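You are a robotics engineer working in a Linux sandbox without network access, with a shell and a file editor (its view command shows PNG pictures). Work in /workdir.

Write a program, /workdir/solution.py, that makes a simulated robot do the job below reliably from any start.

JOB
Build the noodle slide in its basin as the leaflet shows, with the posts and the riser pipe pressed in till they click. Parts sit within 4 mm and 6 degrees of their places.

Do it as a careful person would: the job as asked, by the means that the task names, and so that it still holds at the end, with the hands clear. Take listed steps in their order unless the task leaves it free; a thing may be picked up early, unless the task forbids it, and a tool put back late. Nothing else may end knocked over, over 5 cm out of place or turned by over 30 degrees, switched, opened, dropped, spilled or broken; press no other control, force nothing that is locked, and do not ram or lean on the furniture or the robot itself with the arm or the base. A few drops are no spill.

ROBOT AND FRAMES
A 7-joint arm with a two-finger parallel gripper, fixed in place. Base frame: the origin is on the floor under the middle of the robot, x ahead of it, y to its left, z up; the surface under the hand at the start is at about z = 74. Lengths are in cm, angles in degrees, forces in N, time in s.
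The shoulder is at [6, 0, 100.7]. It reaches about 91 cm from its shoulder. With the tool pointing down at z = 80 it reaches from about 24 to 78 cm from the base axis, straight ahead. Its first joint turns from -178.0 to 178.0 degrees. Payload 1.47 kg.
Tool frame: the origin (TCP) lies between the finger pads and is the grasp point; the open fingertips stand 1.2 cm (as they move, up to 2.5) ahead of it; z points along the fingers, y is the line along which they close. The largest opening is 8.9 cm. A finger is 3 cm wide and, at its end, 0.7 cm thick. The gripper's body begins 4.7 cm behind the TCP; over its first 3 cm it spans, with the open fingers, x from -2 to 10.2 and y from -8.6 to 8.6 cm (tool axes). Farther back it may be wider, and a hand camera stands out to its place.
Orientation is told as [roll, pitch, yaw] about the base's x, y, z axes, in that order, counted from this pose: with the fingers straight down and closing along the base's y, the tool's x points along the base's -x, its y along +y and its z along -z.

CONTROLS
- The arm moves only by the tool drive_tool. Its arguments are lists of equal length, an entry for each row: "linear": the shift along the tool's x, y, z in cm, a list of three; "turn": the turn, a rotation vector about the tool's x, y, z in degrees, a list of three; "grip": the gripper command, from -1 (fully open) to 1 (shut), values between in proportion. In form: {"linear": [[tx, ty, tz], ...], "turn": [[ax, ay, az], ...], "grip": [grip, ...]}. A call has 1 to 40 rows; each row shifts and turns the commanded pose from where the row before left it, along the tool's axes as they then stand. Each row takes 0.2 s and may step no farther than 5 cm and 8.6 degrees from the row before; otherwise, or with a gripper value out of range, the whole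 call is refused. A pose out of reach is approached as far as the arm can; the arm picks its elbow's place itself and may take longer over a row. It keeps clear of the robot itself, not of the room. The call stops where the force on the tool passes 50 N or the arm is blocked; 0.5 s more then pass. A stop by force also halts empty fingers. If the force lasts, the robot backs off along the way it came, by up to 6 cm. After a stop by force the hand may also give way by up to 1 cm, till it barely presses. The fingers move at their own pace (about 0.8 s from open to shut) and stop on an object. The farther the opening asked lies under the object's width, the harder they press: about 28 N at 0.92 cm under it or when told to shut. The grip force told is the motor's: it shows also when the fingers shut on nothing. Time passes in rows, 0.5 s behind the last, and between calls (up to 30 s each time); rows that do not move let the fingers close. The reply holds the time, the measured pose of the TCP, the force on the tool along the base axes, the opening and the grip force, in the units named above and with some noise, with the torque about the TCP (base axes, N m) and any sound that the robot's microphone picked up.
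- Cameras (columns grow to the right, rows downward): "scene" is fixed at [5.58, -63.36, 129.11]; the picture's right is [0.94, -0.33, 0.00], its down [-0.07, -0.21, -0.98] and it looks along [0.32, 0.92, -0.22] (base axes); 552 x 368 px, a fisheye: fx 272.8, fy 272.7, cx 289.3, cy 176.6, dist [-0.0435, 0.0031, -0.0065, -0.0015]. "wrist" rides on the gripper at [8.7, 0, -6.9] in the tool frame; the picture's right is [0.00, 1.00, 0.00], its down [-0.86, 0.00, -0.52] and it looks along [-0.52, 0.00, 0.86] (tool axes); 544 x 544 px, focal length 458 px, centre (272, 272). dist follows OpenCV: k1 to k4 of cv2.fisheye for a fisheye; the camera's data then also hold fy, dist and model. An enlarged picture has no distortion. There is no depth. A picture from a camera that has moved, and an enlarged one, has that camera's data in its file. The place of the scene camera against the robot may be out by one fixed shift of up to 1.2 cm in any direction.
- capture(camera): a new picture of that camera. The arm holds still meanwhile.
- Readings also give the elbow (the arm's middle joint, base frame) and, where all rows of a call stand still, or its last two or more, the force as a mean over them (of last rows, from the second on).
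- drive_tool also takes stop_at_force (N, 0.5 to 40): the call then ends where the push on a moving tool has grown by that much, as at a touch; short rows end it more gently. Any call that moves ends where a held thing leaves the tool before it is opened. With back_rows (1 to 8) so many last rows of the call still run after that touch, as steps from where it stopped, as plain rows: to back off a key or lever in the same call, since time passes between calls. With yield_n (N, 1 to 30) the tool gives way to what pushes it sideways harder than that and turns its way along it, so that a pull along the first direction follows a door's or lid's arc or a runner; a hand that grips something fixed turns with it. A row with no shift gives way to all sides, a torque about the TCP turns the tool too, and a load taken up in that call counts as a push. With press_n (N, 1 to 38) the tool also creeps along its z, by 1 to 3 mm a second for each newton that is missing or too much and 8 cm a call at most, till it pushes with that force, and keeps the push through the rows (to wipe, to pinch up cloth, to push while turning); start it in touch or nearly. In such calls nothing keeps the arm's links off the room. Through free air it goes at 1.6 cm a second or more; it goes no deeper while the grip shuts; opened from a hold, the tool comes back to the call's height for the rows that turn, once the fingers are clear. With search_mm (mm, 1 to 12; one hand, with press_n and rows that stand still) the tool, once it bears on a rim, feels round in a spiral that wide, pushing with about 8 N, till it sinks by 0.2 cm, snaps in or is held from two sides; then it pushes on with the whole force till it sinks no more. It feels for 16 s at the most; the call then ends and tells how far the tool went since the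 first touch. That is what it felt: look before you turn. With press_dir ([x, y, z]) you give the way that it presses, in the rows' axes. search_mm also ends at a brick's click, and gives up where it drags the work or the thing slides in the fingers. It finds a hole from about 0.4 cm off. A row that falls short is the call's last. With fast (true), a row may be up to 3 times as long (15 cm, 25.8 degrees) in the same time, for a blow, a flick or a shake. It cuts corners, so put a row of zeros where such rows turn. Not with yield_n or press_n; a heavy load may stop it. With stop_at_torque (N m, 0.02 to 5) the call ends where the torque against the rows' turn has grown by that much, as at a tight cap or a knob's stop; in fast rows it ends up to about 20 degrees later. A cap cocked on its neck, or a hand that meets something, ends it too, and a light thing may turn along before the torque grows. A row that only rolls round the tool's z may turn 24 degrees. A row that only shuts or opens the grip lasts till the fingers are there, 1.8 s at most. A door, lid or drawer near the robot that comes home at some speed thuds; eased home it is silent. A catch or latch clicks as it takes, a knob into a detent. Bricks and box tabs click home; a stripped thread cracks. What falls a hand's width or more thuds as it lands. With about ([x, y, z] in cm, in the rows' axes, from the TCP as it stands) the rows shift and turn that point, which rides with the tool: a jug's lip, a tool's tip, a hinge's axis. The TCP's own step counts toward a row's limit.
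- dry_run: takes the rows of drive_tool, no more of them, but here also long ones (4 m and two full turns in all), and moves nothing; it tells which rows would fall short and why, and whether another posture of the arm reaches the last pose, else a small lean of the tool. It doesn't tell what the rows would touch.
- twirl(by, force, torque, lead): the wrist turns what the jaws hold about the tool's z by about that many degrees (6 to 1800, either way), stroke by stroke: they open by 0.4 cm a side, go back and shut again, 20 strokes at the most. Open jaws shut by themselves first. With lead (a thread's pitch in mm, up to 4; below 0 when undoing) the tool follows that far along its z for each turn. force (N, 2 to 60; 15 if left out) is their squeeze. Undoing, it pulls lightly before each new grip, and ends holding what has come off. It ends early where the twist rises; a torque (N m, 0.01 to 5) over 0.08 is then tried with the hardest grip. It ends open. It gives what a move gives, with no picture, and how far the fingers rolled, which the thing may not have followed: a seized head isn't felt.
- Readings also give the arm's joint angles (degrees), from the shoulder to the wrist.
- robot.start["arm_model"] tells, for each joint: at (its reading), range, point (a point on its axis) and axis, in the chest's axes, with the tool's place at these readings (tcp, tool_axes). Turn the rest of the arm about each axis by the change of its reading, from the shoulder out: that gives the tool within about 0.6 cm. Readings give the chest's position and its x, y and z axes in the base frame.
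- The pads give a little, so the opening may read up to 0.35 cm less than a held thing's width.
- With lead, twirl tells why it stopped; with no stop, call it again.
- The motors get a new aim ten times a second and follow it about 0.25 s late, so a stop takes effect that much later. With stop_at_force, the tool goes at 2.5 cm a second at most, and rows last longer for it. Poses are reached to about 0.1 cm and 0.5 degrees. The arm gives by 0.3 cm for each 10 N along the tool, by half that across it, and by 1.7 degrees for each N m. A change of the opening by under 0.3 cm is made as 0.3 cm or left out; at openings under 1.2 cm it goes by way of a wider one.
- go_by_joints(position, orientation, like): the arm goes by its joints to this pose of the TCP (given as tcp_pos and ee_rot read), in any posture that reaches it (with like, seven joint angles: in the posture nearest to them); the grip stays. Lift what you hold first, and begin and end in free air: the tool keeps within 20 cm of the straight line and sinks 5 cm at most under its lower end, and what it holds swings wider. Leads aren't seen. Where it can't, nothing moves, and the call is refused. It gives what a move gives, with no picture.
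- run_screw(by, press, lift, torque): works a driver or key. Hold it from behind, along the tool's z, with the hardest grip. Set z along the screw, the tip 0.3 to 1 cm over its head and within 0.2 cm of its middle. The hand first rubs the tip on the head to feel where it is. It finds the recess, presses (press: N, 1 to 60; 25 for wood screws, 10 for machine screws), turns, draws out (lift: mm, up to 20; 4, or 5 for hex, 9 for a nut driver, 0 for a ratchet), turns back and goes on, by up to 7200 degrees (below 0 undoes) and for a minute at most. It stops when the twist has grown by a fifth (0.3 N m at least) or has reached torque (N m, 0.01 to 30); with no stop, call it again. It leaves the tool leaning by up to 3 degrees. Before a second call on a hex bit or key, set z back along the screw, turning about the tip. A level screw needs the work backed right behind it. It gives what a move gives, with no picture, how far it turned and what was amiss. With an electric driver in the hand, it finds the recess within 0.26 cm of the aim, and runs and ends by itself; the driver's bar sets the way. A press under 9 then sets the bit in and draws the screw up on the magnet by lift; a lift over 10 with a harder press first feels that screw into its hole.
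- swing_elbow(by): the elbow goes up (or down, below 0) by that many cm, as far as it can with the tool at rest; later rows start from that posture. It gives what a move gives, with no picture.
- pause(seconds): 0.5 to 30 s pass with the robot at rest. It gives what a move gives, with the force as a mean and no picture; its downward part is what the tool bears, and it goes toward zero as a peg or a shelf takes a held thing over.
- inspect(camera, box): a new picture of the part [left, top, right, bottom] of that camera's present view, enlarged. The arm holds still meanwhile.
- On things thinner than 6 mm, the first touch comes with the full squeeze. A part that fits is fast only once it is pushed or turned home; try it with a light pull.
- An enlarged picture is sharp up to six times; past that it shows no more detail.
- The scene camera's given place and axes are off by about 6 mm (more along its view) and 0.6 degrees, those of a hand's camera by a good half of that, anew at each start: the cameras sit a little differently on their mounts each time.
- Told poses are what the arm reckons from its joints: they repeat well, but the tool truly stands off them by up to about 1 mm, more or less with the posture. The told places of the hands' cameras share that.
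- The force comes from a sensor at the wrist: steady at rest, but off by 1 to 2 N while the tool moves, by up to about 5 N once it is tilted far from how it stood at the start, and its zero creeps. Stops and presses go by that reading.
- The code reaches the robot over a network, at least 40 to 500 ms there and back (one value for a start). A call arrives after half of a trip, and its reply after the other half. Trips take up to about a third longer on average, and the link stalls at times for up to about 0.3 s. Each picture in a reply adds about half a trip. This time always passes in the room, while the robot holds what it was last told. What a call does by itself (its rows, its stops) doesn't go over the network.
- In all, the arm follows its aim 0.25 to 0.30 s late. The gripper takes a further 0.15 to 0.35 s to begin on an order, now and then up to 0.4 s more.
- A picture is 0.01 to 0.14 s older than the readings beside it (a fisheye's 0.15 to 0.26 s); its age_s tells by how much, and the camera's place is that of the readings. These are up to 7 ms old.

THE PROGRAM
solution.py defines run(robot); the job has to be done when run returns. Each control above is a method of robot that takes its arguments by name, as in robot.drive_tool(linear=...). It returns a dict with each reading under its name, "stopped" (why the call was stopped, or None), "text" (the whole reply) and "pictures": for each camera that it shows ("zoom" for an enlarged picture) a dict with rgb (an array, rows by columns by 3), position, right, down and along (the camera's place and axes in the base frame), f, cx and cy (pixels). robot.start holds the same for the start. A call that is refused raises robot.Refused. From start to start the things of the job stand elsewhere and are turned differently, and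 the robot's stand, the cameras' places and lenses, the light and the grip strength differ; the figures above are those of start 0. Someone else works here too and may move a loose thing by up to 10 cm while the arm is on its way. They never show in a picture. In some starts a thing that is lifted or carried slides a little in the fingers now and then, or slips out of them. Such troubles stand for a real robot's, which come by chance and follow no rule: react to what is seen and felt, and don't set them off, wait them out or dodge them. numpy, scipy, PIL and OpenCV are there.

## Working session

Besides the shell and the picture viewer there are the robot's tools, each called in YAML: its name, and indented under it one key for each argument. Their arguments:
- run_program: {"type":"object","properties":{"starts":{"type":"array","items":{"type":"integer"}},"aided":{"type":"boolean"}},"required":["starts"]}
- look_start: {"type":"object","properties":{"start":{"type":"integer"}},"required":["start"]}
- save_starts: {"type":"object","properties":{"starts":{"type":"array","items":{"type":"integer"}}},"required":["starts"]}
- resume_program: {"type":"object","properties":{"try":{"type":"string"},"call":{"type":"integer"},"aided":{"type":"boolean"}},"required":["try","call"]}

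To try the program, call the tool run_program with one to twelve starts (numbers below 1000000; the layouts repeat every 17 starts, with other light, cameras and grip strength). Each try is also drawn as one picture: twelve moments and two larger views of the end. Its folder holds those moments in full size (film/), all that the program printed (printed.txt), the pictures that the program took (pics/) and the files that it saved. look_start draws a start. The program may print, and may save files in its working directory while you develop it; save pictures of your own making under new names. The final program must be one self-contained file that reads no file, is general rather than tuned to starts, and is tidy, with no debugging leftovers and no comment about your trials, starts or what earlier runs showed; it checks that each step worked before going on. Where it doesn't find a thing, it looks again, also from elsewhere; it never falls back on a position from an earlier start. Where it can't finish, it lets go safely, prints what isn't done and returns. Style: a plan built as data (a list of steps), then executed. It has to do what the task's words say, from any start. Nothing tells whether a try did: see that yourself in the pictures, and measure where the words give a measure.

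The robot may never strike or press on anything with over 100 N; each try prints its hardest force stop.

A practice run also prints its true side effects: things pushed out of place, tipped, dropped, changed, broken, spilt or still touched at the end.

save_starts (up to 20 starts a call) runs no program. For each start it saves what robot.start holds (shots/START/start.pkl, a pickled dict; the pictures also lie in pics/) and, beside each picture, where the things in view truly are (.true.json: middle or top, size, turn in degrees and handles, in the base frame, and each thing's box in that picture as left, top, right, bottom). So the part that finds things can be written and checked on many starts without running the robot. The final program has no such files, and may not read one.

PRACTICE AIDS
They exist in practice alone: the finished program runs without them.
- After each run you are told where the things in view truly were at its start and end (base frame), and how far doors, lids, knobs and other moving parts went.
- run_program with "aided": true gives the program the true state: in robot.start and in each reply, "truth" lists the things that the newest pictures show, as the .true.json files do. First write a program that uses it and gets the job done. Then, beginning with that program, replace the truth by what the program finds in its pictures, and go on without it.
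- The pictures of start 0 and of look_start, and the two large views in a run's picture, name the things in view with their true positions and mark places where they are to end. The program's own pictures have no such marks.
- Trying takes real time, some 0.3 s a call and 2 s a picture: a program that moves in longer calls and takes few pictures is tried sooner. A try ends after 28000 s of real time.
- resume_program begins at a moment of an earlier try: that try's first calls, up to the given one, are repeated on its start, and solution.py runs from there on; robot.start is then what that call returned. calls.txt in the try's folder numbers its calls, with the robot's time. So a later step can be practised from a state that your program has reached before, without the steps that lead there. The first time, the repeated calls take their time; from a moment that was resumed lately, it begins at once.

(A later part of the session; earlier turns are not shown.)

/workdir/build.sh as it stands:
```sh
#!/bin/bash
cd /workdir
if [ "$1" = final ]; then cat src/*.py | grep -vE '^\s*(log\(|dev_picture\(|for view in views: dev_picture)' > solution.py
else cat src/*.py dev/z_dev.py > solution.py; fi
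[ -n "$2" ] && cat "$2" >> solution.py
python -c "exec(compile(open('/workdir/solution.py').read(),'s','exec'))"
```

```bash
cd /workdir && cat src/f_planner.py
```

```text
# ---------------------------------------------------------------- room to move

DOWN = np.diag([1.0, -1, -1, 1])
MARGINS = (0, 0.25, 0.5, 1, 2, 3)
CROWDING = np.array([np.inf, 9, 4, 1.6, 0.6, 0.2, 0])
GAPS = {0.4: 2.2, 0.7: 0.8, 1.2: 0, 1.7: 0.1}
WIDE_OPEN = 8.8
CRUISE, EASY_REACH, CARRYING_STRIDE = TABLE + 9, 73, 7
DETOUR, POOR_GRIP = 6, 8


@lru_cache(None)
def hand_points(opening):
    """Points all over the hand in tool axes, the foremost first."""
    boxes, found = hand_boxes(opening), []
    for box, step in zip(boxes, 3 * [0.5] + len(boxes) * [1.2]):
        lines = [np.linspace(a, b, int(np.ceil((b - a) / step)) + 1) for a, b in zip(box[:3], box[3:])]
        grid = np.stack(np.meshgrid(*lines), -1).reshape(-1, 1, 3)
        buried = ((grid > boxes[:, :3] + 0.01) & (grid < boxes[:, 3:] - 0.01)).all(2).any(1)
        found.append(grid[~buried & (grid[:, 0, 1] >= 0), 0])
    points = np.concatenate(found + [half * [1, -1, 1] for half in found])
    return points[np.argsort(-points[:, 2])]


def in_the_way(points, opening, margin):
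    """Whether the hand, coming along its z, meets any of these points in tool axes."""
    boxes, (x, y, z) = hand_boxes(opening), points.T[..., None]
    return ((x > boxes[:, 0] - margin) & (x < boxes[:, 3] + margin) & (abs(y) > boxes[:, 1] - margin)
            & (abs(y) < boxes[:, 4] + margin) & (z < boxes[:, 5] + margin)).any()


class Terrain:
    """The heights of all that stands on the table, widened by each of the margins.

    Whatever is above it can go straight up without touching anything.
    """
    CELL, CORNER, SIZE = 0.25, np.array([-20, -90]), np.array([520, 760])

    def __init__(self, things, arm, margins=MARGINS):
        self.arm, heights = arm, np.zeros(self.SIZE, np.float32)
        for thing in things:
            points = apply(thing.pose, np.r_[thing.shape.points, thing.shape.corners])
            np.maximum.at(heights.reshape(-1), self.cells(points), (points[:, 2] - TABLE).astype(np.float32))
        heights = cv2.morphologyEx(heights, cv2.MORPH_CLOSE, np.ones((3, 3)))
        foot = np.unravel_index(self.cells(arm.shoulder), self.SIZE)
        cv2.circle(heights, (int(foot[1]), int(foot[0])), int(7 / self.CELL), arm.shoulder[2] - TABLE, -1)
        self.layers = []
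        for margin in margins:
            disc = cv2.getStructuringElement(cv2.MORPH_ELLIPSE, 2 * (2 * int(margin / self.CELL) + 1,))
            raised = heights + (heights > 1.2) * np.float32(0.6 * margin)
            self.layers.append(cv2.dilate(raised, disc).ravel() + TABLE + 0.12)

    def cells(self, points):
        index = np.clip(((points[..., :2] - self.CORNER) / self.CELL).astype(int), 0, self.SIZE - 1)
        return index[..., 0] * self.SIZE[1] + index[..., 1]

    def above(self, points):
        """For each set of points, how many of the margins it keeps."""
        cells = self.cells(points)
        return sum((points[..., 2] > layer[cells]).all(-1) for layer in self.layers)

    def room(self, poses, points):
        """For each pose, how many of the margins these points keep."""
        room = np.full(len(poses), len(MARGINS))
        for some in np.array_split(points, len(points) // 300 + 1):
            alive = np.flatnonzero(room)
            placed = some @ poses[alive, :3, :3].transpose(0, 2, 1) + poses[alive, None, :3, 3]
            room[alive] = np.minimum(room[alive], self.above(placed))
        return room

    def room_for_arm(self, joints):
        """For each posture, how many of the margins the forearm and the wrist keep."""
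        spine = self.arm.spine(joints)
        belly = lathe([(1.2, -5.9), (2.6, -5.5), (4, -4.6), (5.4, -2.6)])[:, :-1:2].reshape(-1, 3)
        return self.above((spine[:, :, None] + belly).reshape(len(joints), spine.shape[1] * len(belly), 3))


# ---------------------------------------------------------------- ways to hold the things

@dataclass
class Hold:
    """A line on a part that the pads can bear on, and spots on it to put between them.

    The pads close along the frame's y.
    """
    width: float
    line: tuple
    spots: list
    cost: float = 0.0
    frame: np.ndarray = field(default_factory=pose)


def round_hold(width, low, high, *heights, radius=0.0, cost=0.0):
    return Hold(width, ((0, radius, low), (0, radius, high)), [(0, radius, z) for z in heights], cost)


def rod_hold(width, length):
    heights = [0.9, 1.6] + [length / 2 - 1.5] * (length > 8)
    return round_hold(width, 0.2, length - 0.2, *heights, *(length - height for height in heights))


def chute_holds(half, feet, rim):
    """Across the rim, also rolled with one pad on the belly.

    For a chute that has tipped over: by a wall, by a foot, between a foot's sole and the rim, or by the closed end.
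    """
    def lengthwise(width, middle, x, roll, cost):
        frame = about(Y, SLOPE * (roll != 0)) @ about(X, roll)
        ends = [apply(frame, np.array(middle)) + (at, 0, rim - 0.07 * at - WALL) for at in (-half, half, x)]
        return Hold(width, ends[:2], ends[2:], cost, frame)

    holds = []
    for x, roll in product((0, -2, 2, -4.3, 4.3), (0, -18, 18, -32, 32)):
        _, far, high = spin(X, -abs(roll)) @ (0, 2.4, WALL)
        holds.append(lengthwise(2.4 + far, (0, np.sign(roll) * (far - 2.4) / 2, high - 0.2), x, roll,
                                0.2 * abs(x) + 0.15 * abs(roll)))
    ends = (1.6 - half, half - 1.6)
    holds += [lengthwise(4.8, (0, 0, WALL - 0.2), x, 0, 6) for x in ends]
    holds += [lengthwise(0.45, (0, -side * 2.17, WALL), x, 20 * side, 9 + 4 * (x in ends))
              for x in (0, -4.3, 4.3, *ends) for side in (-1, 1)]
    for x, turn in product((-feet, feet), (90, 60, 120)):
        across = 0.6 * spin(Z, turn)[:, 0]
        holds.append(Hold(2.86, ((x, 0, 0.7) - across, (x, 0, 0.7) + across), [(x, 0, 0.7)], 6, about(Z, turn)))
    for x, side in product((-feet, feet), (-1, 1)):
        height = rim - 0.07 * x + 0.1
        edge = [(x + along, 2.2 * side, height / 2) for along in (-1.4, 1.4)]
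        holds.append(Hold(height, edge, [(x, 0.8 * side, height / 2)], 9, about(X, 90)))
    bar = [(0.3 - half, y, rim + 0.07 * half - 1.2 - WALL / 2) for y in (-0.8, 0.8, 0)]
    return holds + [Hold(2.4 + WALL, bar[:2], bar[2:], 9, about(Y, SLOPE) @ about(X, 90))]


HOLDS = {
    "strainer": [round_hold(0.6, 2.9, 4.4, 3.85, radius=4.2), round_hold(6.44, 0, 1.05, 0.2, -0.3, cost=5)],
    "screen": [round_hold(5.54, 0, 3.6, 2.4, 2.9), round_hold(0.85, 0, 3.6, 2.6, radius=2.35, cost=2)],
    "pump": [round_hold(2.5, 5.45, 7.3, 6.65), round_hold(4.74, 0.2, 5.2, 4.7, 3.0)],
    "dish": [round_hold(4.5, 1.4, 3.2, 2.3, 1.6), round_hold(1.05, 1.4, 3.2, 2.5, radius=1.72, cost=4)],
    "short post": [rod_hold(2.0, 5.5), Hold(5.5, ((0, -0.8, 2.75), (0, 0.8, 2.75)), [(0, 0, 2.75)], 2, about(X, 90))],
    "medium post": [rod_hold(2.0, 10.5)],
    "tall post": [rod_hold(2.0, 15.0)],
    "riser": [rod_hold(1.6, 16.8)],
    "long chute": chute_holds(11.27, 5.5, 4.69),
    "short chute": chute_holds(8.0, 3.4, 4.55),
    "spout": [round_hold(2.6, 0, 3.4, 2.2), Hold(1.6, ((1.3, 0, 2.7), (4.9, 0, 2.7)), [(3.2, 0, 2.7)], 3),
              *(Hold(6.25, ((1.83, 0, 0.1), (1.83, 0, 3.4)), [(1.83, 0.04 * skew, z) for z in (2.7, 1.6, 0.9)],
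                     4 + 0.1 * abs(skew), about(Z, 90 + skew)) for skew in (0, -6, 6)),
              Hold(3.6, ((0, -1.1, 1.8), (0, 1.1, 1.8)), [(0, 0, 1.8)], 4, about(X, 90))],
}
PAD_SPOTS = [(0, 0.8), (0, 1.5), (0.95, 0.55), (-0.95, 0.55)]
TIP_SPOTS = {"riser": [(1.1, 0.4), (-1.1, 0.4)], "short post": [(0, 0.3), (1.1, 0.2), (-1.1, 0.2)]}


@dataclass
class Grip:
    """The tool's pose in the axes of the part that it holds."""
    tool: np.ndarray
    width: float
    cost: float = 0.0


@lru_cache
def grips(kind):
    found, pad_spots = [], PAD_SPOTS + TIP_SPOTS.get(kind, [])
    for hold in HOLDS[kind]:
        line, tip = np.linspace(*hold.line, 100), fingertip(hold.width)
        for spot, side, lean, (aside, depth) in product(hold.spots, (0, 180), range(-180, 180, 15), pad_spots):
            if kind in ROUND and (side and not hold.spots[0][1] or lean and hold.frame[2, 1]):
                continue
            tool = pose(spot) @ hold.frame @ about(Z, side) @ about(Y, lean) @ DOWN @ shift(-aside, 0, depth - tip)
            x, _, z = apply(inv(tool), line).T
            bearing = ((abs(x) < 1.5) & (z < tip) & (z > tip - 4)).mean() * norm(line[-1] - line[0])
            ends_unseen = kind in CHUTES and x.max() > 7.3
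            if bearing > 0.7 and not in_the_way(apply(inv(tool), SHAPES[kind].cloud), hold.width, -0.16):
                shallow = 0.3 * (depth < 1) + 3 * (depth < 0.35)
                cost = hold.cost + 3 / min(bearing, 3) + abs(aside) + shallow + 3 * ends_unseen
                found.append(Grip(tool, hold.width, cost))
    return found


@dataclass
class Stance:
    """Where the hand takes or leaves a part, what speaks against it, and how far it opens there.

    The hand comes straight down, but for the last bit, the slide, which goes along its own z.
    """
    cost: float = np.inf
    tool: np.ndarray = None
    opening: float = 0.0
    slide: float = 0.0


@dataclass
class Transfer:
    """One move of a part: the grip, the stance to take it in, and the place where it is to go."""
    cost: float
    grip: Grip
    stance: Stance
    place: np.ndarray


def between(corners, steps):
    """Postures on straight lines through the corners, the first left out, no farther apart than these steps."""
    return np.concatenate([np.linspace(a, b, int(np.ceil(max(abs(b - a) / steps))) + 1)[1:]
                           for a, b in zip(corners, corners[1:])])


def costs_of(options):
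    return np.array([option.cost for option in options])


class Planner:
    """Chooses grips, viewpoints and paths that are in reach and clear of the known things."""

    def __init__(self, arm, world, camera):
        self.arm, self.world, self.camera, self.failed = arm, world, camera, []

    def terrain(self, without=None):
        return Terrain(self.world.others(without), self.arm)

    def posture_costs(self, tools, around):
        """What speaks against the arm's posture for each pose of the tool."""
        lean = np.degrees(np.arccos(np.clip(-tools[:, 2, 2], -1, 1)))
        tried = np.flatnonzero((lean < 68) & (abs(tools[:, 2, 1]) < 0.88))
        joints = self.arm.inverse(tools[tried])
        tried, joints = (part[np.isfinite(joints).all(1)] for part in (tried, joints))
        rises = (abs(self.arm.inverse(shift(z=8) @ tools[tried]) - joints) < 45).all(1)
        costs, joints, tried = np.full(len(tools), np.inf), joints[rises], tried[rises]
        costs[tried] = (CROWDING[around.room_for_arm(joints)] + (lean[tried] / 40) ** 2 + 8 * tools[tried, 2, 1] ** 2
                        + (joints[:, 4] / 80) ** 2 + (joints[:, 6] / 170) ** 4)
        return costs + 5 * self.failures(tools)

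    def failures(self, tools):
        """For each pose of the tool, how often one like it has led to trouble."""
        gaps = abs(tools[:, None] - np.reshape(self.failed, (-1, 4, 4)))
        return (gaps < np.array([0.4, 0.4, 0.4, 1.5])).all((2, 3)).sum(1)

    def stances(self, kind, place, choices, around):
        """For each grip, the best way for the hand to stand when a part of this kind is at this place."""
        if kind in ROUND:
            axis = place[:3, 2]
            place = pose(place[:3, 3]) @ about(Z, heading(axis)) @ about(Y, angle(axis, Z))
        spins = np.array([about(Z, turn) for turn in range(0, 360 if kind in ROUND else 1, 15)])
        tools = (place @ spins @ np.array([grip.tool for grip in choices])[:, None]).reshape(-1, 4, 4)
        widths = np.repeat([grip.width for grip in choices], len(spins))
        costs, best = self.posture_costs(tools, around), [Stance() for _ in choices]
        itself, cloud = Terrain([Thing(kind, place)], self.arm, (0,)), apply(place, SHAPES[kind].cloud)
        for width in set(widths):
            alike = np.flatnonzero((widths == width) & np.isfinite(costs))
            alike = alike[around.room(tools[alike], hand_points(width)) > 0]
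            for gap, tight in GAPS.items():
                opening = min(width + 2 * gap, WIDE_OPEN)
                points = hand_points(opening)
                slides = np.where(itself.room(tools[alike], points) > 0, 0, 3.5)
                entries = tools[alike].copy()
                entries[:, :3, 3] -= slides[:, None] * entries[:, :3, 2]
                room, under = around.room(tools[alike], points), slides > 0
                room[under] = np.minimum(room[under], around.room(entries[under], points))
                room[under] *= itself.room(entries[under], points) > 0
                under &= room > 0
                room[under] *= np.isfinite(self.posture_costs(entries[under], around))
                for index, slide, cost in zip(alike, slides, costs[alike] + CROWDING[room] + tight + slides):
                    if cost < best[index // len(spins)].cost and not (
                            slide and in_the_way(apply(inv(tools[index]), cloud), opening, 0.12)):
                        best[index // len(spins)] = Stance(cost, tools[index], opening, slide)
        return best

    def allows(self, tool, opening, around):
        """Whether the hand can stand here."""
        room = around.room(tool[None], hand_points(round(opening, 1)))[0]
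        return room and np.isfinite(self.posture_costs(tool[None], around)[0])

    def viewpoint(self, target, distance, near, leans=(0, 15, 30, 45)):
        """A pose of the hand, like the given one if it can be, from which the camera sees the target."""
        back = pose(-apply(self.camera, Z * distance))
        poses = np.array([pose(target) @ about(Z, yaw + heading(near[:3, 0])) @ about(Y, -lean) @ DOWN @ back
                          for yaw in range(0, 360, 20) for lean in leans])
        joints, terrain = self.arm.inverse(poses), self.terrain()
        reached = np.isfinite(joints).all(1)
        poses, joints = poses[reached], joints[reached]
        room = np.minimum(terrain.room(poses, hand_points(WIDE_OPEN)), terrain.room_for_arm(joints))
        sight = terrain.above(poses[:, None, :3, 3] + apply(self.camera, np.outer(np.arange(0, distance - 6, 0.5), Z))
                              @ poses[:, :3, :3].transpose(0, 2, 1))
        costs = [apart(near, T)[1] + 15 * (len(MARGINS) - clear) if free >= 5 else np.inf
                 for T, free, clear in zip(poses, room, sight)] + 90 * self.failures(poses)
        return poses[np.argmin(costs)] if np.isfinite(costs).any() else None

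    def overhead(self, tool, points, terrain):
        """The first pose straight over this one at which these points are well clear, and the joints for it."""
        column = np.array([shift(z=rise) @ tool for rise in np.arange(0, 32, 1.5)])
        joints = self.arm.inverse(column)
        column = column[np.logical_and.accumulate(np.r_[True, (abs(np.diff(joints, axis=0)) < 15).all(1)])]
        lowest = column[:, 2, 3] + (points @ tool[2, :3]).min()
        best = np.argmax(np.minimum(terrain.room(column, points), 5) + np.minimum(lowest - CRUISE, 0) / 3)
        return column[best], joints[best]

    def drawn_in(self, joints, points, terrain):
        """Postures that fold a stretched arm till the hand is in easy reach, rising a little, while the way is clear."""
        folded = joints + np.outer(np.arange(0, 70, 2.5), np.eye(7)[3])
        offsets = self.arm.forward(folded)[0][:, :3, 3] - self.arm.shoulder
        spans = norm(offsets, axis=1)
        heights = offsets[0, 2] + (spans[0] - spans) / 2
        folded[:, 1] -= np.degrees(np.arcsin(np.clip(heights / spans, -1, 1)) - np.arcsin(offsets[:, 2] / spans))
        room = np.minimum(terrain.room(self.arm.forward(folded)[0], points), terrain.room_for_arm(folded))
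        return folded[np.logical_and.accumulate((room >= 4) & (spans > EASY_REACH))][5::5]

    def strides(self, start, route):
        """The route in legs so short that the arm gathers little speed on them."""
        corners = np.r_[[start], route]
        lengths = norm(np.diff(self.arm.forward(corners)[0][:, :3, 3], axis=0), axis=1)
        return np.concatenate([np.linspace(a, b, int(length / CARRYING_STRIDE) + 2)[1:]
                               for a, b, length in zip(corners, corners[1:], lengths)])

    def route(self, start, end, points, terrain):
        """Postures that lead from one to another by straight moves of the joints, hoisted as far as need be."""
        routes = []
        for hoist in (0, 3, 6, 12, 20, 30, 40):
            corners = [start, *(joints - hoist * np.eye(7)[1] for joints in (start, end)), end]
            joints = between(corners, 2.5)
            poses = self.arm.forward(joints)[0]
            room = np.minimum(terrain.room(poses, points), terrain.room_for_arm(joints))
            lowest = poses[:, 2, 3] + (poses[:, 2, :3] @ points.T).min(1)
            across = room[len(between(corners[:2], 2.5)):]
            merit = across.min(initial=5), room.min(initial=5), lowest.min(initial=CRUISE - 2) // 1
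            routes.append((*merit, -hoist, corners))
            if merit == (5, 5, CRUISE - 2):
                break
        room, *_, corners = max(routes, key=lambda route: route[:4])
        return between(corners, np.array([60, 45, 60, 60, 90, 70, 120])) if room >= 2 else None

    def free_spots(self, part, around, count=2):
        """The most open spots of the table within easy reach."""
        bare = (around.layers[0] < TABLE + 0.2).reshape(Terrain.SIZE).astype(np.uint8)
        spots = np.array([spot for spot in product(*map(np.arange, *self.world.spread, (2, 2)))
                          if self.world.over_table(spot, max(part.shape.radius + 3, 9))
                          and 30 < norm(spot - self.arm.shoulder[:2]) < 62])
        gaps = cv2.distanceTransform(bare, cv2.DIST_L2, 5).ravel()[around.cells(spots)]
        for _ in range(count):
            yield (best := spots[gaps.argmax()])
            gaps *= norm(spots - best, axis=1) > 15

    def resting_places(self, part, around):
        """Poses in which the part could be put down on free table, and would stay."""
        turns = rest_turns(part.kind)
        if part.kind == "short post":
            turns.append(about(Y, 180))
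        elif part.kind in RODS:
            turns.pop(0)
        else:
            turns = [turn for turn in turns if turn[2, 2] > min(part.pose[2, 2], 0.9) - 0.1]
        places = [shift(*spot, TABLE) @ about(Z, yaw) @ part.shape.resting(turn)
                  for spot in self.free_spots(part, around, 4 if part.tilt > 100 else 2) for turn in turns
                  for yaw in range(0, 1 if part.kind in ROUND and abs(turn[2, 2]) > 0.9 else 360, 45)]
        lifted = np.array([shift(z=2) @ place for place in places])
        return [place for place, room in zip(places, around.room(lifted, part.shape.cloud)) if room >= 5]

    def parking(self, part, tool):
        """A pose of the tool that brings the held part, leaning as it does now, onto free table."""
        around = self.terrain(part)
        places = np.array([shift(*spot, TABLE) @ part.shape.resting(about(Z, yaw) @ pose(turn=part.pose[:3, :3]))
                           for spot in self.free_spots(part, around) for yaw in range(0, 360, 30)])
        tools, lifted = places @ inv(part.pose) @ tool, shift(z=2) @ places
        points = np.r_[part.shape.cloud, apply(inv(part.pose) @ tool, hand_points(WIDE_OPEN))]
        costs = self.posture_costs(tools, around) + CROWDING[around.room(lifted, points)]
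        return tools[costs.argmin()] if np.isfinite(costs).any() else None

    def takings(self, part, around):
        """For each grip, the best stance to take the part in; one with ends alike may be taken by either."""
        starts = [part.pose] if part.sure or part.tilt < 30 else [part.pose, part.end_for_end]
        return [min(stances, key=lambda stance: stance.cost)
                for stances in zip(*(self.stances(part.kind, start, grips(part.kind), around) for start in starts))]

    def transfer(self, part, goal, around=None):
        """The first move of the best way to bring the part to the goal, by resting places where one grip won't do.

        With no goal, any resting place will do. A poor grip is for turning a part over rather than for fitting it.
        """
        choices, around = grips(part.kind), around or self.terrain(part)
        taken, own = self.takings(part, around), costs_of(choices)
        places, onward = [goal], np.full((1, len(choices)), np.inf)
        if goal is not None:
            onward[0] = costs_of(self.stances(part.kind, goal, choices, around)) + 8 * DETOUR * (own > POOR_GRIP)
        if (costs_of(taken) + own + onward).min() > 2 * DETOUR and np.isfinite(costs_of(taken)).any():
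            places += self.resting_places(part, around)
            there = np.reshape([costs_of(self.stances(part.kind, place, choices, around)) for place in places[1:]],
                               (-1, len(choices)))
            for _ in range(3):
                from_there = 0 if goal is None else (there + own + onward.min(0)).min(1, keepdims=True)
                onward = np.r_[onward[:1], there + DETOUR + from_there]
        costs = costs_of(taken) + own + onward
        place, grip = np.unravel_index(costs.argmin(), costs.shape)
        return Transfer(costs.min(), choices[grip], taken[grip], places[place])

    def blockers(self, part, goal, loose):
        """Those of the loose things that stand in the way of the move that would be best without them all."""
        bare = Terrain([thing for thing in self.world.others(part) if thing not in loose], self.arm)
        way = self.transfer(part, goal, bare)
        if not np.isfinite(way.cost):
            return []
        ends = [way.stance] + (self.stances(part.kind, goal, [way.grip], bare) if way.place is goal else [])
        return [other for other in loose if other is not part
                and not all(self.allows(end.tool, end.opening, Terrain([other], self.arm)) for end in ends)]
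```

```bash
cd /workdir && cat src/c_shapes.py; cat src/e_world.py
```

```text
# ---------------------------------------------------------------- shapes of the things

WOOD, GREEN, PALE, BLUE, RED, TAN, GREY, DARK, UNSEEN = range(9)
SLOPE, WALL = 4, 0.35


def lathe(profile, x=0.0, y=0.0, arc=360):
    """A grid of points: a profile of (radius, height) turned about an upright axis."""
    radius, height = np.array(profile, float).T
    turn = np.radians(np.arange(0, arc + 1, 11.25))
    return np.stack([x + np.outer(radius, np.cos(turn)), y + np.outer(radius, np.sin(turn)),
                     np.outer(height, np.ones(len(turn)))], -1)


def rounded(profile, half_x, half_y, x=0.0, steps=4):
    """A grid of points: a profile of (offset, height) led round a rectangle; offset -1 is the middle."""
    offset, height = np.array(profile, float).T
    corner = np.r_[np.repeat(np.arange(4), steps + 1), 0]
    turn = np.radians(90 * corner + np.r_[np.tile(np.linspace(0, 90, steps + 1), 4), 0])
    ring = (offset >= 0)[:, None]
    return np.stack([x + ring * (np.outer(offset, np.cos(turn)) + half_x * np.array([1, -1, -1, 1])[corner]),
                     ring * (np.outer(offset, np.sin(turn)) + half_y * np.array([1, 1, -1, -1])[corner]),
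                     np.outer(height, np.ones(len(turn)))], -1)


def block(half_x, half_y, low, high, x=0.0):
    return rounded([(-1, low), (0, low), (0, high), (-1, high)], half_x, half_y, x, 1)


def socket(outer, mouth, bore, top, x, y, floor=0.8):
    return lathe([(outer, 0.8), (outer, top), (mouth, top), (bore, top - 0.16), (bore, floor), (0, floor)], x, y)


class Shape:
    """A mesh made of coloured grids, with its edges and an even cloud of points on its faces."""

    def __init__(self, pieces, spacing=0.22):
        self.corners = np.concatenate([grid.reshape(-1, 3) for grid, _ in pieces])
        faces, colours, first = [], [], 0
        for grid, colour in pieces:
            index = first + np.arange(grid.size // 3).reshape(grid.shape[:2])
            a, b, c, d = (part.ravel() for part in (index[:-1, :-1], index[:-1, 1:], index[1:, 1:], index[1:, :-1]))
            faces += [np.c_[a, b, c], np.c_[a, c, d]]
            colours += 2 * [np.repeat(np.broadcast_to(colour, len(grid) - 1), grid.shape[1] - 1)]
            first += index.size
        _, kept, same = np.unique(self.corners.round(4) + 0.0, axis=0, return_index=True, return_inverse=True)
        faces = kept[same.ravel()][np.concatenate(faces)]
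        a, b, c = self.corners[faces].transpose(1, 0, 2)
        normals = np.cross(b - a, c - a)
        area = norm(normals, axis=1) / 2
        real = area > 1e-7
        self.faces, self.colours, area = faces[real], np.concatenate(colours)[real], area[real]
        self.normals = normals[real] / (2 * area[:, None])

        sides = np.sort(self.faces[:, [0, 1, 1, 2, 2, 0]].reshape(-1, 2), 1)
        self.edges, one = np.unique(sides, axis=0, return_index=True)
        other = len(sides) - 1 - np.unique(sides[::-1], axis=0, return_index=True)[1]
        self.beside = np.c_[one, other] // 3
        self.sharp = np.einsum("ij,ij->i", *self.normals[self.beside.T]) < 0.8

        random = np.random.default_rng(0)
        face = random.choice(len(area), int(6 * area.sum() / spacing ** 2), p=area / area.sum())
        points = np.einsum("ij,ijk->ik", random.dirichlet([1, 1, 1], len(face)), self.corners[self.faces[face]])
        even = np.sort(np.unique(np.floor(points / spacing), axis=0, return_index=True)[1])
        self.points, self.point_faces = points[even], face[even]
        hull = np.r_[self.corners, self.points]
        self.cloud = hull[np.unique(np.floor(hull / 0.5), axis=0, return_index=True)[1]]
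        self.low, self.high = self.corners.min(0), self.corners.max(0)
        self.middle = (self.low + self.high) / 2
        self.radius = norm(self.corners - self.middle, axis=1).max()

    def resting(self, turn):
        """The pose of the shape, so turned, with its middle over the origin and its lowest point at zero."""
        return shift(*-apply(turn, self.middle)[:2], -apply(turn, self.corners)[:, 2].min()) @ turn


def rod_shape(radius, length, colour):
    return Shape([(lathe([(0, 0), (0.8 * radius, 0), (radius, 0.2 * radius), (radius, length - 0.2 * radius),
                          (0.8 * radius, length), (0, length)]), colour)])


def chute_shape(half, feet, rim):
    """A sloping half pipe with low straight walls, on two sockets, closed at its high end (-x)."""
    outer, inner, back = 2.4, 2.1, 0.32 - half
    pipe = lathe([(0, -half), (outer, -half), (outer, half), (inner, half), (inner, back), (0, back)], arc=180)
    pipe = np.concatenate([pipe[:, :1], pipe + WALL * Y, pipe[:, -1:]], 1)
    cut = np.array([[(-half, 0, 0), (back, 0, 0)], [(-half, outer, 0), (back, inner, 0)],
                    [(half, outer, 0), (half, inner, 0)]])
    slope = shift(z=rim) @ about(Y, SLOPE)
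    pieces = [(pipe[..., [2, 0, 1]] * [1, -1, -1], [PALE, GREEN, PALE, PALE, PALE]),
              (cut, PALE), (cut[:, ::-1] * [1, -1, 1], PALE)]
    return Shape([(apply(slope, grid), colour) for grid, colour in pieces]
                 + [(lathe([(0, 0), (1.43, 0), (1.43, rim - 2.55 - 0.07 * x), (0, rim - 2.55 - 0.07 * x)], x), GREEN)
                    for x in (-feet, feet)])


POST_SOCKETS = {"short": [(-2.2, -7), (8.8, -7)], "medium": [(11.8, 5.5), (11.8, -1.3)], "tall": [(-5.8, 7), (5.2, 7)]}
DISH_HOLDERS = [(-4, 0), (1.2, 0), (6.4, 0)]
PUMP_RING, STRAINER_RING = (-13.5, 7), (-11.2, -6.2)
RACK_SLOTS = [(x, 2.55) for x in (-7.5, -2.5, 2.5, 7.5)] + [(x, -2.6) for x in (-5, 0, 5)]
FLOOR = 0.8

SHAPES = {
    "basin": Shape(
        [(rounded([(1.6, 0.1), (1.6, 4.25), (1.26, 4.25), (1.26, FLOOR), (-1, FLOOR)], 16.4, 10.4), GREY),
         (socket(3.21, 3.0, 2.85, 1.7, *PUMP_RING), GREY), (socket(3.71, 3.5, 3.35, 1.4, *STRAINER_RING), GREY)]
        + [(socket(1.45, 1.17, 1.02, 3.2, *at), GREY) for pair in POST_SOCKETS.values() for at in pair]
        + [(socket(2.26, 2.02, 1.87, 4.2, *at, floor=3.6), GREY) for at in DISH_HOLDERS], 0.3),
    "leaflet": Shape([(apply(shift(z=1) @ about(Y, 30), block(0.15, 21, 0, 29.7, 0.15)), GREY),
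                      (block(9.8, 20, 0, 0.3, 10.2), GREY)], 0.45),
    "rack": Shape([(block(9.6, 4.75, 0, FLOOR), GREY)]
                  + [(socket(1.5, 1.25, 1.12, 2.7, *at), GREY) for at in RACK_SLOTS]),
    "strainer": Shape([(lathe([(0, 0), (3.22, 0), (3.22, 1.05), (4.5, 2.9), (4.5, 4.4), (4.2, 4.4), (4.2, 2.95),
                               (2.9, 1.1), (2.9, 0.3), (0, 0.3)]), TAN)]),
    "screen": Shape([(lathe([(2.45, 0), (2.77, 0), (2.77, 3.6), (2.45, 3.6), (2.45, 0)]),
                      [GREY, DARK, GREY, DARK])]),
    "pump": Shape([(lathe([(0, 0), (2.2, 0), (2.37, 0.17), (2.37, 5.18), (2.1, 5.45), (1.25, 5.45), (1.25, 7.3),
                           (0.98, 7.3), (0.82, 7.14), (0.82, 5.5), (0, 5.5)]), BLUE)]),
    "dish": Shape([(lathe([(0, 0), (1.75, 0), (1.75, 0.65), (2.25, 1.4), (2.25, 3.2), (1.95, 3.2), (1.95, 1.4),
                           (1.45, 0.65), (1.45, 0.3), (0, 0.3)]), 5 * [RED] + 4 * [DARK])]),
    "short post": rod_shape(1.0, 5.5, GREEN),
    "medium post": rod_shape(1.0, 10.5, GREEN),
    "tall post": rod_shape(1.0, 15.0, GREEN),
    "riser": rod_shape(0.8, 16.8, GREY),
    "long chute": chute_shape(11.27, 5.5, 4.69),
    "short chute": chute_shape(8.0, 3.4, 4.55),
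    "spout": Shape([(lathe([(0, 0), (1.3, 0), (1.3, 3.4), (1.1, 3.6), (0, 3.6)]), BLUE),
                    (lathe([(0, 0), (0.62, 0), (0.7, 2.4), (0, 2.4)], 4.23), BLUE),
                    (rounded([(-1, 2.1), (0.1, 2.1), (0.25, 2.25), (0.25, 3.2), (0.1, 3.35), (-1, 3.35)],
                             2.23, 0.55, 2.48, 2), BLUE)]),
}

RODS = ("riser", "tall post", "medium post", "short post")
CHUTES = ("long chute", "short chute")
FIXTURES = ("basin", "leaflet", "rack")
ROUND = RODS + ("strainer", "screen", "pump", "dish")
ENDS_ALIKE = RODS + ("screen",)
TILTS = {"strainer": (0, 66, 88, 180), "dish": (0, 70, 90, 180), **dict.fromkeys(ENDS_ALIKE + ("pump",), (0, 90))}
ROLLS_AND_DIPS = {"spout": ((0, 0), (90, 6), (-90, 6), (180, 3)),
                  **dict.fromkeys(CHUTES, ((0, 0), (77, -0.9), (-77, -0.9), (180, SLOPE)))}


def rest_turns(kind):
    """The ways a thing can lie on the table, the upright one first."""
    if kind in ROUND:
        return [about(Y, tilt) for tilt in TILTS[kind]]
    return [about(Y, dip) @ about(X, roll) for roll, dip in ROLLS_AND_DIPS.get(kind, [(0, 0)])]


def hand_boxes(opening):
    """Boxes (x, y, z from; x, y, z to) round the half of the hand with y > 0, in tool axes; the finger first."""
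    pad, tip = opening / 2, fingertip(opening)
    return np.array([(-1.6, pad, tip - 4.15, 1.6, pad + 0.72, tip),
                     (-0.8, pad, tip - 4.2, 0.8, pad + 1.42, tip - 0.8),
                     (-1.4, pad, tip - 5.4, 1.4, pad + 1.8, tip - 4.0),
                     (-1.2, 0, -10, 1.2, pad + 3.4, tip - 4.7),
                     (-1.2, 0, -10, 1.2, 0.75 * pad + 6.1, tip - 5.9),
                     (-2.8, -1, -16, 3.4, 5.7, -4.3),
                     (-4.3, -1, -30, 4.3, 5.7, -7),
                     (-6.3, -1, -12.8, 0, 2.2, -7.8),
                     (7, -1, -11, 11.6, 2.6, -6.2),
                     (0, -1, -13.8, 9.5, 2, -8.7)])


def fingertip(opening):
    """How far the fingertips stand ahead of the TCP."""
    return np.sqrt(5.5 ** 2 - (opening / 2 - 0.9) ** 2) - 2.98


@dataclass(eq=False)
class Thing:
    """A thing with its pose on another or in the base frame; sure tells whether its foot is known from its head."""
    kind: str
    local: np.ndarray
    on: object = None
    sure: bool = True

    @property
    def shape(self):
        return SHAPES[self.kind]

    @property
    def pose(self):
        return self.local if self.on is None else self.on.pose @ self.local

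    @property
    def middle(self):
        return apply(self.pose, self.shape.middle)

    @property
    def tilt(self):
        return angle(self.pose[:3, 2], Z)

    @property
    def cloud(self):
        return apply(self.pose, self.shape.cloud)

    @property
    def end_for_end(self):
        """The pose with the ends swapped, in which the thing looks much the same."""
        if self.kind in CHUTES:
            pipe = shift(z=self.shape.high[2] - 0.07 * self.shape.high[0]) @ about(Y, SLOPE)
            return self.pose @ pipe @ about(Z, 180) @ inv(pipe)
        return self.pose @ shift(z=self.shape.high[2]) @ about(Y, 180)

    def move_to(self, place):
        self.local = place if self.on is None else inv(self.on.pose) @ place

# ---------------------------------------------------------------- what is known of the table

COUNTS = {"basin": 1, "leaflet": 1, "rack": 1, "long chute": 2, "short chute": 1, "strainer": 1, "pump": 1,
          "spout": 1, "dish": 3, "screen": 1, "riser": 1, "tall post": 2, "medium post": 2, "short post": 2}
BELIEVABLE, CONVINCING = 0.38, 0.52


class World:
    """The things found so far, and the means to find the rest in pictures."""

    def __init__(self):
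        self.things, self.lost, self.optics = [], [], Optics()
        self.table = np.array([MAP_CORNER, MAP_CORNER + PIXEL * np.array(MAP_SIZE)])
        self.spread = None

    def all(self, kind):
        return [thing for thing in self.things if thing.kind == kind]

    def one(self, kind):
        return next(iter(self.all(kind)), None)

    def others(self, thing):
        return [other for other in self.things if other is not thing]

    def missing(self):
        return [kind for kind, count in COUNTS.items() if len(self.all(kind)) < count]

    def forget(self, thing):
        """Drops a thing that is gone, with what stood on it, and notes where to look for it."""
        self.things = [other for other in self.others(thing) if other.on is not thing]
        self.lost.append(thing.middle)

    def balance_white(self, views):
        """Takes white from the basin or, before that is found, from the lightest pixels."""
        basin = self.one("basin")
        if basin:
            spots = [(view, view.skin(basin, view.triangles(self.others(basin)))[0]) for view in views]
            rgb = np.concatenate([view.rgb[pixels[:, 1], pixels[:, 0]] for view, pixels in spots])
        else:
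            rgb = np.concatenate([view.rgb[::4, ::4].reshape(-1, 3) for view in views])
            rgb = rgb[rgb.min(1) >= np.percentile(rgb.min(1), 94)]
        self.optics.white = tuple(np.median(hues(rgb[rgb.max(1) <= max(245, np.median(rgb.max(1)))]), 0))

    def measure_table(self, views):
        """Finds the table's near, right and left edges, where its wood ends."""
        wood = np.any([table_map(view, []) == WOOD for view in views], 0)
        wood = cv2.morphologyEx(wood.astype(np.uint8), cv2.MORPH_OPEN, np.ones((5, 5))) > 0
        near = np.median(wood[:, wood.sum(0) > 40].argmax(0))
        across = wood[int(near) + 10:int(near) + 100]
        right, left = np.median(across.argmax(1)), MAP_SIZE[1] - np.median(across[:, ::-1].argmax(1))
        self.table = MAP_CORNER + PIXEL * np.array([(near, right), (MAP_SIZE[0], left)])

    def over_table(self, point, margin=0.0):
        return (point[:2] > self.table[0] + margin).all() and (point[:2] < self.table[1] - margin).all()

    def note_spread(self):
        """Notes the box in which the things stand: there the table is certain."""
        middles = [thing.middle[:2] for thing in self.things]
        self.spread = np.min(middles, 0), np.max(middles, 0)

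    def calibrate(self, views):
        """Finds how the camera sits on its mount from views of the basin from several sides."""
        basin, sightings = self.one("basin"), []
        points = basin.shape.points[:60]
        for view in views:
            alone = fit(basin, [view], [], ANY_POSE, (1.2, 0.6, 0.3))
            pixels = view.project(apply(alone.pose, points))
            sightings.append((view, view.within(pixels), pixels))

        def placed(x):
            return basin.local @ twist([x[6], x[7], 0, 0, 0, x[8]])

        def misses(x):
            self.optics.mount = x[:6].copy()
            return np.concatenate([(view.project(apply(placed(x), points)) - pixels)[seen].ravel()
                                   for view, seen, pixels in sightings] + [2 * x[:6]])

        best = least_squares(misses, np.zeros(9), loss="soft_l1").x
        self.optics.mount, basin.local = best[:6], placed(best)
        basin.local = fit(basin, views, [], calibrate=True).local
        return evidence(basin, views, [])

    def overlaps(self, thing):
        """Whether the thing would be in the place of a known one."""
        near = [other.cloud for other in self.things if other.kind not in ("basin", "rack")
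                and norm(other.middle - thing.middle) < other.shape.radius + thing.shape.radius]
        return bool(near) and (cKDTree(np.concatenate(near)).query(thing.cloud)[0] < 0.5).mean() > 0.4

    def best_match(self, found, views, freedom=ON_TABLE):
        """The guess that fits these views best, with its evidence."""
        starts, most = [], 16 if freedom is ANY_POSE else 3
        for _, thing in sorted(found, key=lambda guess: -guess[0]):
            rivals = [start for start in starts if norm(start.middle - thing.middle) < 2]
            if (len(starts) < most + 4 and len(rivals) < most and self.over_table(thing.middle)
                    and not any(same_pose(thing, rival, 2, 25) for rival in rivals)):
                starts.append(thing)
        fits = [fit(thing, views, self.things, freedom, (4, 2, 0.7) if thing.kind == "leaflet" else (1.2, 0.5))
                for thing in starts]
        rated = [(thing, evidence(thing, views, self.things)) for thing in fits if not self.overlaps(thing)]
        return max((pair for pair in rated if pair[1].seen > 0.35),
                   key=lambda pair: pair[1].score * min(1, 0.5 + 0.6 * pair[1].seen), default=(None, Evidence()))

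    def find_in_rack(self, views):
        rack = self.one("rack")
        for kind in RODS:
            while kind in self.missing():
                free = [Thing(kind, shift(*slot, FLOOR), rack) for slot in RACK_SLOTS]
                free = [rod for rod in free if all(norm((rod.middle - thing.middle)[:2]) > 2
                                                   for thing in self.things if thing.on is rack)]
                fits = [fit(rod, views, self.things, (0.1, 0.1, 0, 2, 2, 0), (0.3,), rod.pose) for rod in free]
                rated = [(evidence(rod, views, self.things), rod) for rod in fits]
                rated = [(proof.score, rod) for proof, rod in rated if proof.seen > 0.3 and proof.colour > 0.72]
                score, rod = max(rated, key=lambda pair: pair[0], default=(0, None))
                if score < BELIEVABLE:
                    break
                self.things.append(Thing(kind, inv(rack.pose) @ rod.pose, rack))

    def matches(self, kind, views):
        """The best fitting new thing of this kind: upright on the table, lying on it, and in any pose."""
        maps = [table_map(view, self.things) for view in views]
        turns = rest_turns(kind)
        for some in (turns,) if kind in RODS + FIXTURES else (turns[:1], turns[1:]):
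            yield self.best_match([guess for view, flat in zip(views, maps)
                                   for guess in guesses_on_table(kind, view, flat, some)], views)
        if kind not in FIXTURES and len(views) > 1:
            thing, _ = self.best_match(guesses_anywhere(kind, views, self.things, self.table), views, ANY_POSE)
            if thing:
                yield self.best_match([(1, thing), (0, Thing(kind, thing.end_for_end))], views, ANY_POSE)

    def find(self, views, kinds, enough=CONVINCING):
        """Adds what these views show of the missing things; a match with enough of a score is not tried further."""
        for kind in kinds:
            if kind in RODS and self.one("rack"):
                self.find_in_rack(views)
            while kind in self.missing():
                best, score = None, BELIEVABLE
                for thing, proof in self.matches(kind, views):
                    log("match", kind, thing and thing.middle, thing and thing.tilt, proof, truth=thing)
                    if proof.score > score:
                        best, score = thing, proof.score + 0.03
                    if score > enough:
                        break
                if best is None:
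                    break
                best.sure = kind not in ENDS_ALIKE
                self.things.append(best)

    def refit(self, thing, views, freedom, search=(0.6,), frame=None, start=None):
        """A copy of the thing as the views show it, with its evidence; it jumps only for a clearly better fit."""
        others, guess = self.others(thing), thing if start is None else Thing(thing.kind, start)
        near, far = (fit(guess, views, others, freedom, widths, frame) for widths in ((), search))
        rated = [(moved, evidence(moved, views, others)) for moved in (near, far)]
        return rated[int(rated[1][1].score > rated[0][1].score + 0.04)]

    def slid(self, thing, moved, views):
        """The pose along a lying thing's length that the views bear out best: its long edges don't tell."""
        length = moved.pose[:3, 2 if thing.kind in RODS else 0] * [1, 1, 0]
        places = [pose(by * length) @ moved.pose for by in np.arange(-10.5, 11, 0.7)]
        proofs = [evidence(Thing(thing.kind, place), views, self.others(thing)) for place in places]
        return places[np.argmax([proof.score * (proof.seen > 0.35) for proof in proofs])]

    def update(self, thing, views):
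        """Moves a thing to where the views show it, or forgets it if it is gone; tells whether it was seen."""
        freedom = (0.5, 0.5, 0.15 * (thing.kind in CHUTES), 0, 0, 4 * (thing.kind not in ROUND or thing.tilt > 4))
        if thing.tilt > 4 and len(views) > 1:
            freedom = (0.5, 0.5, 0.3, 5, 5, 5)
        moved, proof = self.refit(thing, views, freedom, (1.2, 0.5))
        if thing.kind in CHUTES or thing.kind in RODS and thing.tilt > 60:
            rival = self.refit(thing, views, freedom, (1.2, 0.5), start=self.slid(thing, moved, views))
            moved, proof = rival if rival[1].score > proof.score + 0.04 else (moved, proof)
        if freedom[3] and thing.kind not in ENDS_ALIKE:
            rival = self.refit(thing, views, freedom, (1.2, 0.5), start=moved.end_for_end)
            moved, proof = rival if rival[1].score > proof.score else (moved, proof)
        log("update", thing.kind, moved.middle - thing.middle, proof, truth=moved)
        if proof.seen > 0.35 and proof.score > BELIEVABLE:
            gap = moved.cloud[:, 2].min() - TABLE
            thing.move_to(shift(z=-gap * (gap < 0.25 and thing.kind not in FIXTURES)) @ moved.pose)
            return True
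        if thing.kind == "basin":
            self.relocate(thing, views)
        elif proof.seen > 0.5 and proof.score < 0.25:
            self.forget(thing)
        return False

    def relocate(self, holder, views):
        """Looks all over these views for a thing that has been moved together with what it holds."""
        known, before = self.things, holder.pose
        self.things = [thing for thing in self.others(holder) if thing.on is not holder]
        moved, _ = next(self.matches(holder.kind, views))
        self.things = known
        places = [before] + ([moved.pose, moved.pose @ about(Z, 180)] if moved else [])
        scores = []
        for place in places:
            holder.move_to(place)
            scores.append(evidence(holder, views, self.others(holder)).score)
        holder.move_to(places[np.argmax(scores)])

    def review(self, views, things):
        """Updates those of the things that the views do not show as expected."""
        for thing in things:
            if thing in self.things:
                proof = evidence(thing, views, self.others(thing))
                if proof.seen > 0.4 and proof.score < CONVINCING:
                    self.update(thing, views)
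```

```bash
cd /workdir && ls runs | tail -12; cat dev/resume.sh; ls runs/037_start47 | head -20; awk -F'[# ]' '$2>=630 && $2<=700' runs/037_start47/log.txt | cut -c1-260 | head -60
```

```text
036_start13
036_start16
036_start28
036_start4
036_start45
036_start7
037_start4
037_start47
037_start48
037_start49
037_start50
037_start51
#!/bin/bash
# resume.sh RUN N : dev build that goes on from picture N of RUN
cd /workdir
python - "$1" "$2" > /tmp/res.py <<'PY'
import sys,pickle,base64
d=pickle.load(open(f'/workdir/runs/{sys.argv[1]}/p{int(sys.argv[2]):04d}.pkl','rb'))
print(f'''
import base64
def _resume(self):
    s = pickle.loads(base64.b64decode({base64.b64encode(pickle.dumps(d['state']))!r})); w = self.world
    w.optics.mount, w.optics.white, w.table = s['mount'], s['white'], s['table']
    w.spread = s.get('spread') or (w.table[0] + (8, 15), w.table[1] - (30, 15))
    w.things = [Thing(k, l, sure=u) for (k, l, _), u in zip(s['things'], s['sure'])]
    for t, (_, _, on) in zip(w.things, s['things']):
        t.on = self.hand if on == 'hand' else None if on is None else w.things[on]
        if on == 'hand': self.held = t
    self.done = {{PLAN[i]: w.things[j] for i, j in s['done'].items()}}
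    self.hand.grip = 1.0 if self.held else 1 - 2 * self.hand.opening / 8.89
    self.stance = Stance(opening=self.hand.opening)
    if self.held: self.recover()
    else: self.hand.follow([shift(z=5) @ self.hand.pose])
Builder.find_everything = _resume
''')
PY
[ -n "$3" ] && cat "$3" >> /tmp/res.py
./build.sh dev /tmp/res.py
calls.txt
film
film.png
log.txt
p0006.pkl
p0009.pkl
p0012.pkl
p0015.pkl
p0019.pkl
p0022.pkl
p0025.pkl
p0028.pkl
p0031.pkl
p0035.pkl
p0038.pkl
p0041.pkl
p0044.pkl
p0048.pkl
p0054.pkl
p0057.pkl
#633 1038s update tall post (0 0.01 0) [s1.0 c0.90 e0.89 k0.96] TRUE-EST (-0.14 0.01 0) tilt 0
#637 1044s gripped tall post 2.00 F: [0.3, 0.5, 0.6] | mean force: [0.25, 0.56, 0.58] | w: 1.99 | stops so far: 1, the hardest at 50 N
#646 1055s basin (-0.02 0.02 -0.06) [s0.3 c0.96 e0.78 k0.96] TRUE-EST (0.01 -0.05 0.02) tilt 0 dyaw 0.4
#646 1055s held (-0.13 -0.02 0.09 0.14 -0.04 0.06) [s1.0 c0.97 e0.71 k0.98] TRUE-EST (-0.06 -0.02 0.16) tilt 0
#648 1059s basin (0 0.02 -0.02) [s0.2 c0.95 e0.71 k0.99] TRUE-EST (-0.01 -0.04 0.02) tilt 0 dyaw 0.4
#648 1059s held (0.02 0.04 -0.02 -0.05 0.02 -0.09) [s1.0 c0.97 e0.73 k0.97] TRUE-EST (0 -0.08 0.09) tilt 0
#652 1068s lowered (0.04 0.03 0.13) F: [-0.1, 0.2, -0.1] | w: 1.99 | stops so far: 1, the hardest at 50 N | stopped in row 26: touch
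#653 1071s pressed 22 89.11 F: [-5.7, -2.0, 21.4] | mean force: [-4.6, -1.24, 17.26] | w: 1.99 | heard: snap | stops so far: 1, the hardest at 50 N
#656 1075s basin (0 0.01 0.02) [s0.3 c0.94 e0.74 k1.00] TRUE-EST (-0.02 -0.05 0.02) tilt 0 dyaw 0.4
#663 1084s update tall post (0.02 -0.01 -0.02) [s1.0 c0.93 e0.83 k0.77] TRUE-EST (-0.07 0.01 0.02) tilt 90
#663 1084s TROUBLE there is no way to take the tall post F: [0.2, 0.2, 0.1] | w: 4.37 | stops so far: 1, the hardest at 50 N
#675 1104s match tall post (57.47 6.13 75) 90.00 [s1.0 c0.91 e0.82 k1.00] TRUE-EST (-0.07 -0.03 0) tilt 90
#675 1104s match tall post (57.47 6.12 74.87) 90.21 [s1.0 c0.94 e0.86 k1.00] TRUE-EST (-0.07 -0.02 0.13) tilt 90
#675 1104s update leaflet (0.36 1.07 0) [s0.5 c0.80 e0.63 k0.78]
#675 1104s check strainer (-0.11 -0.07 0.04 -0.24 0.44 1.05) [s0.9 c0.97 e0.68 k1.00] [s0.9 c0.97 e0.80 k1.00] TRUE-EST (0 0.11 0.1) tilt 0
#675 1104s check dish (0.03 0 0 -0.91 -0.74 0.45) [s1.0 c0.76 e0.79 k0.64] [s1.0 c0.78 e0.83 k0.62] TRUE-EST (0.05 0.06 0.1) tilt 0
#675 1104s check dish (-0.03 -0.11 0 -1.12 -0.23 0.05) [s1.0 c0.75 e0.73 k0.62] [s1.0 c0.74 e0.82 k0.61] TRUE-EST (-0.11 0.05 0.1) tilt 0
#675 1104s check dish (0.08 0.03 -0.02 -0.76 -0.38 -0.34) [s1.0 c0.73 e0.69 k0.70] [s1.0 c0.73 e0.83 k0.67] TRUE-EST (0.03 -0.05 0.1) tilt 0
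#675 1104s searched []
#682 1120s update tall post (0.01 0.01 -0.02) [s1.0 c0.90 e0.82 k0.86] TRUE-EST (-0.08 -0.03 0.15) tilt 90
#682 1120s TROUBLE there is no way to take the tall post F: [0.2, 0.5, -0.2] | w: 8.8 | stops so far: 1, the hardest at 50 N
#695 1143s match tall post (57.48 6.1 75) 90.00 [s1.0 c0.91 e0.85 k1.00] TRUE-EST (-0.08 0 0) tilt 90
#695 1143s match tall post (57.48 6.12 74.87) 90.02 [s1.0 c0.93 e0.89 k1.00] TRUE-EST (-0.08 -0.02 0.13) tilt 90
#695 1143s check strainer (-0.09 -0.06 0.02 -0.16 0.02 0.03) [s0.9 c0.98 e0.69 k1.00] [s0.9 c0.98 e0.82 k0.99] TRUE-EST (0 0.11 0.1) tilt 0
#695 1143s check dish (0.03 0.01 0 -0.91 -0.9 0.34) [s1.0 c0.76 e0.77 k0.63] [s1.0 c0.80 e0.82 k0.62] TRUE-EST (0.05 0.06 0.1) tilt 0
#695 1143s check dish (0 -0.11 -0.02 -1 -0.73 0.09) [s1.0 c0.77 e0.77 k0.60] [s1.0 c0.75 e0.85 k0.59] TRUE-EST (-0.11 0.05 0.1) tilt 0
#695 1143s check dish (0.08 0.03 -0.02 -0.75 -0.37 -0.19) [s1.0 c0.72 e0.68 k0.68] [s1.0 c0.73 e0.84 k0.67] TRUE-EST (0.03 -0.05 0.1) tilt 0
#695 1143s searched []
```

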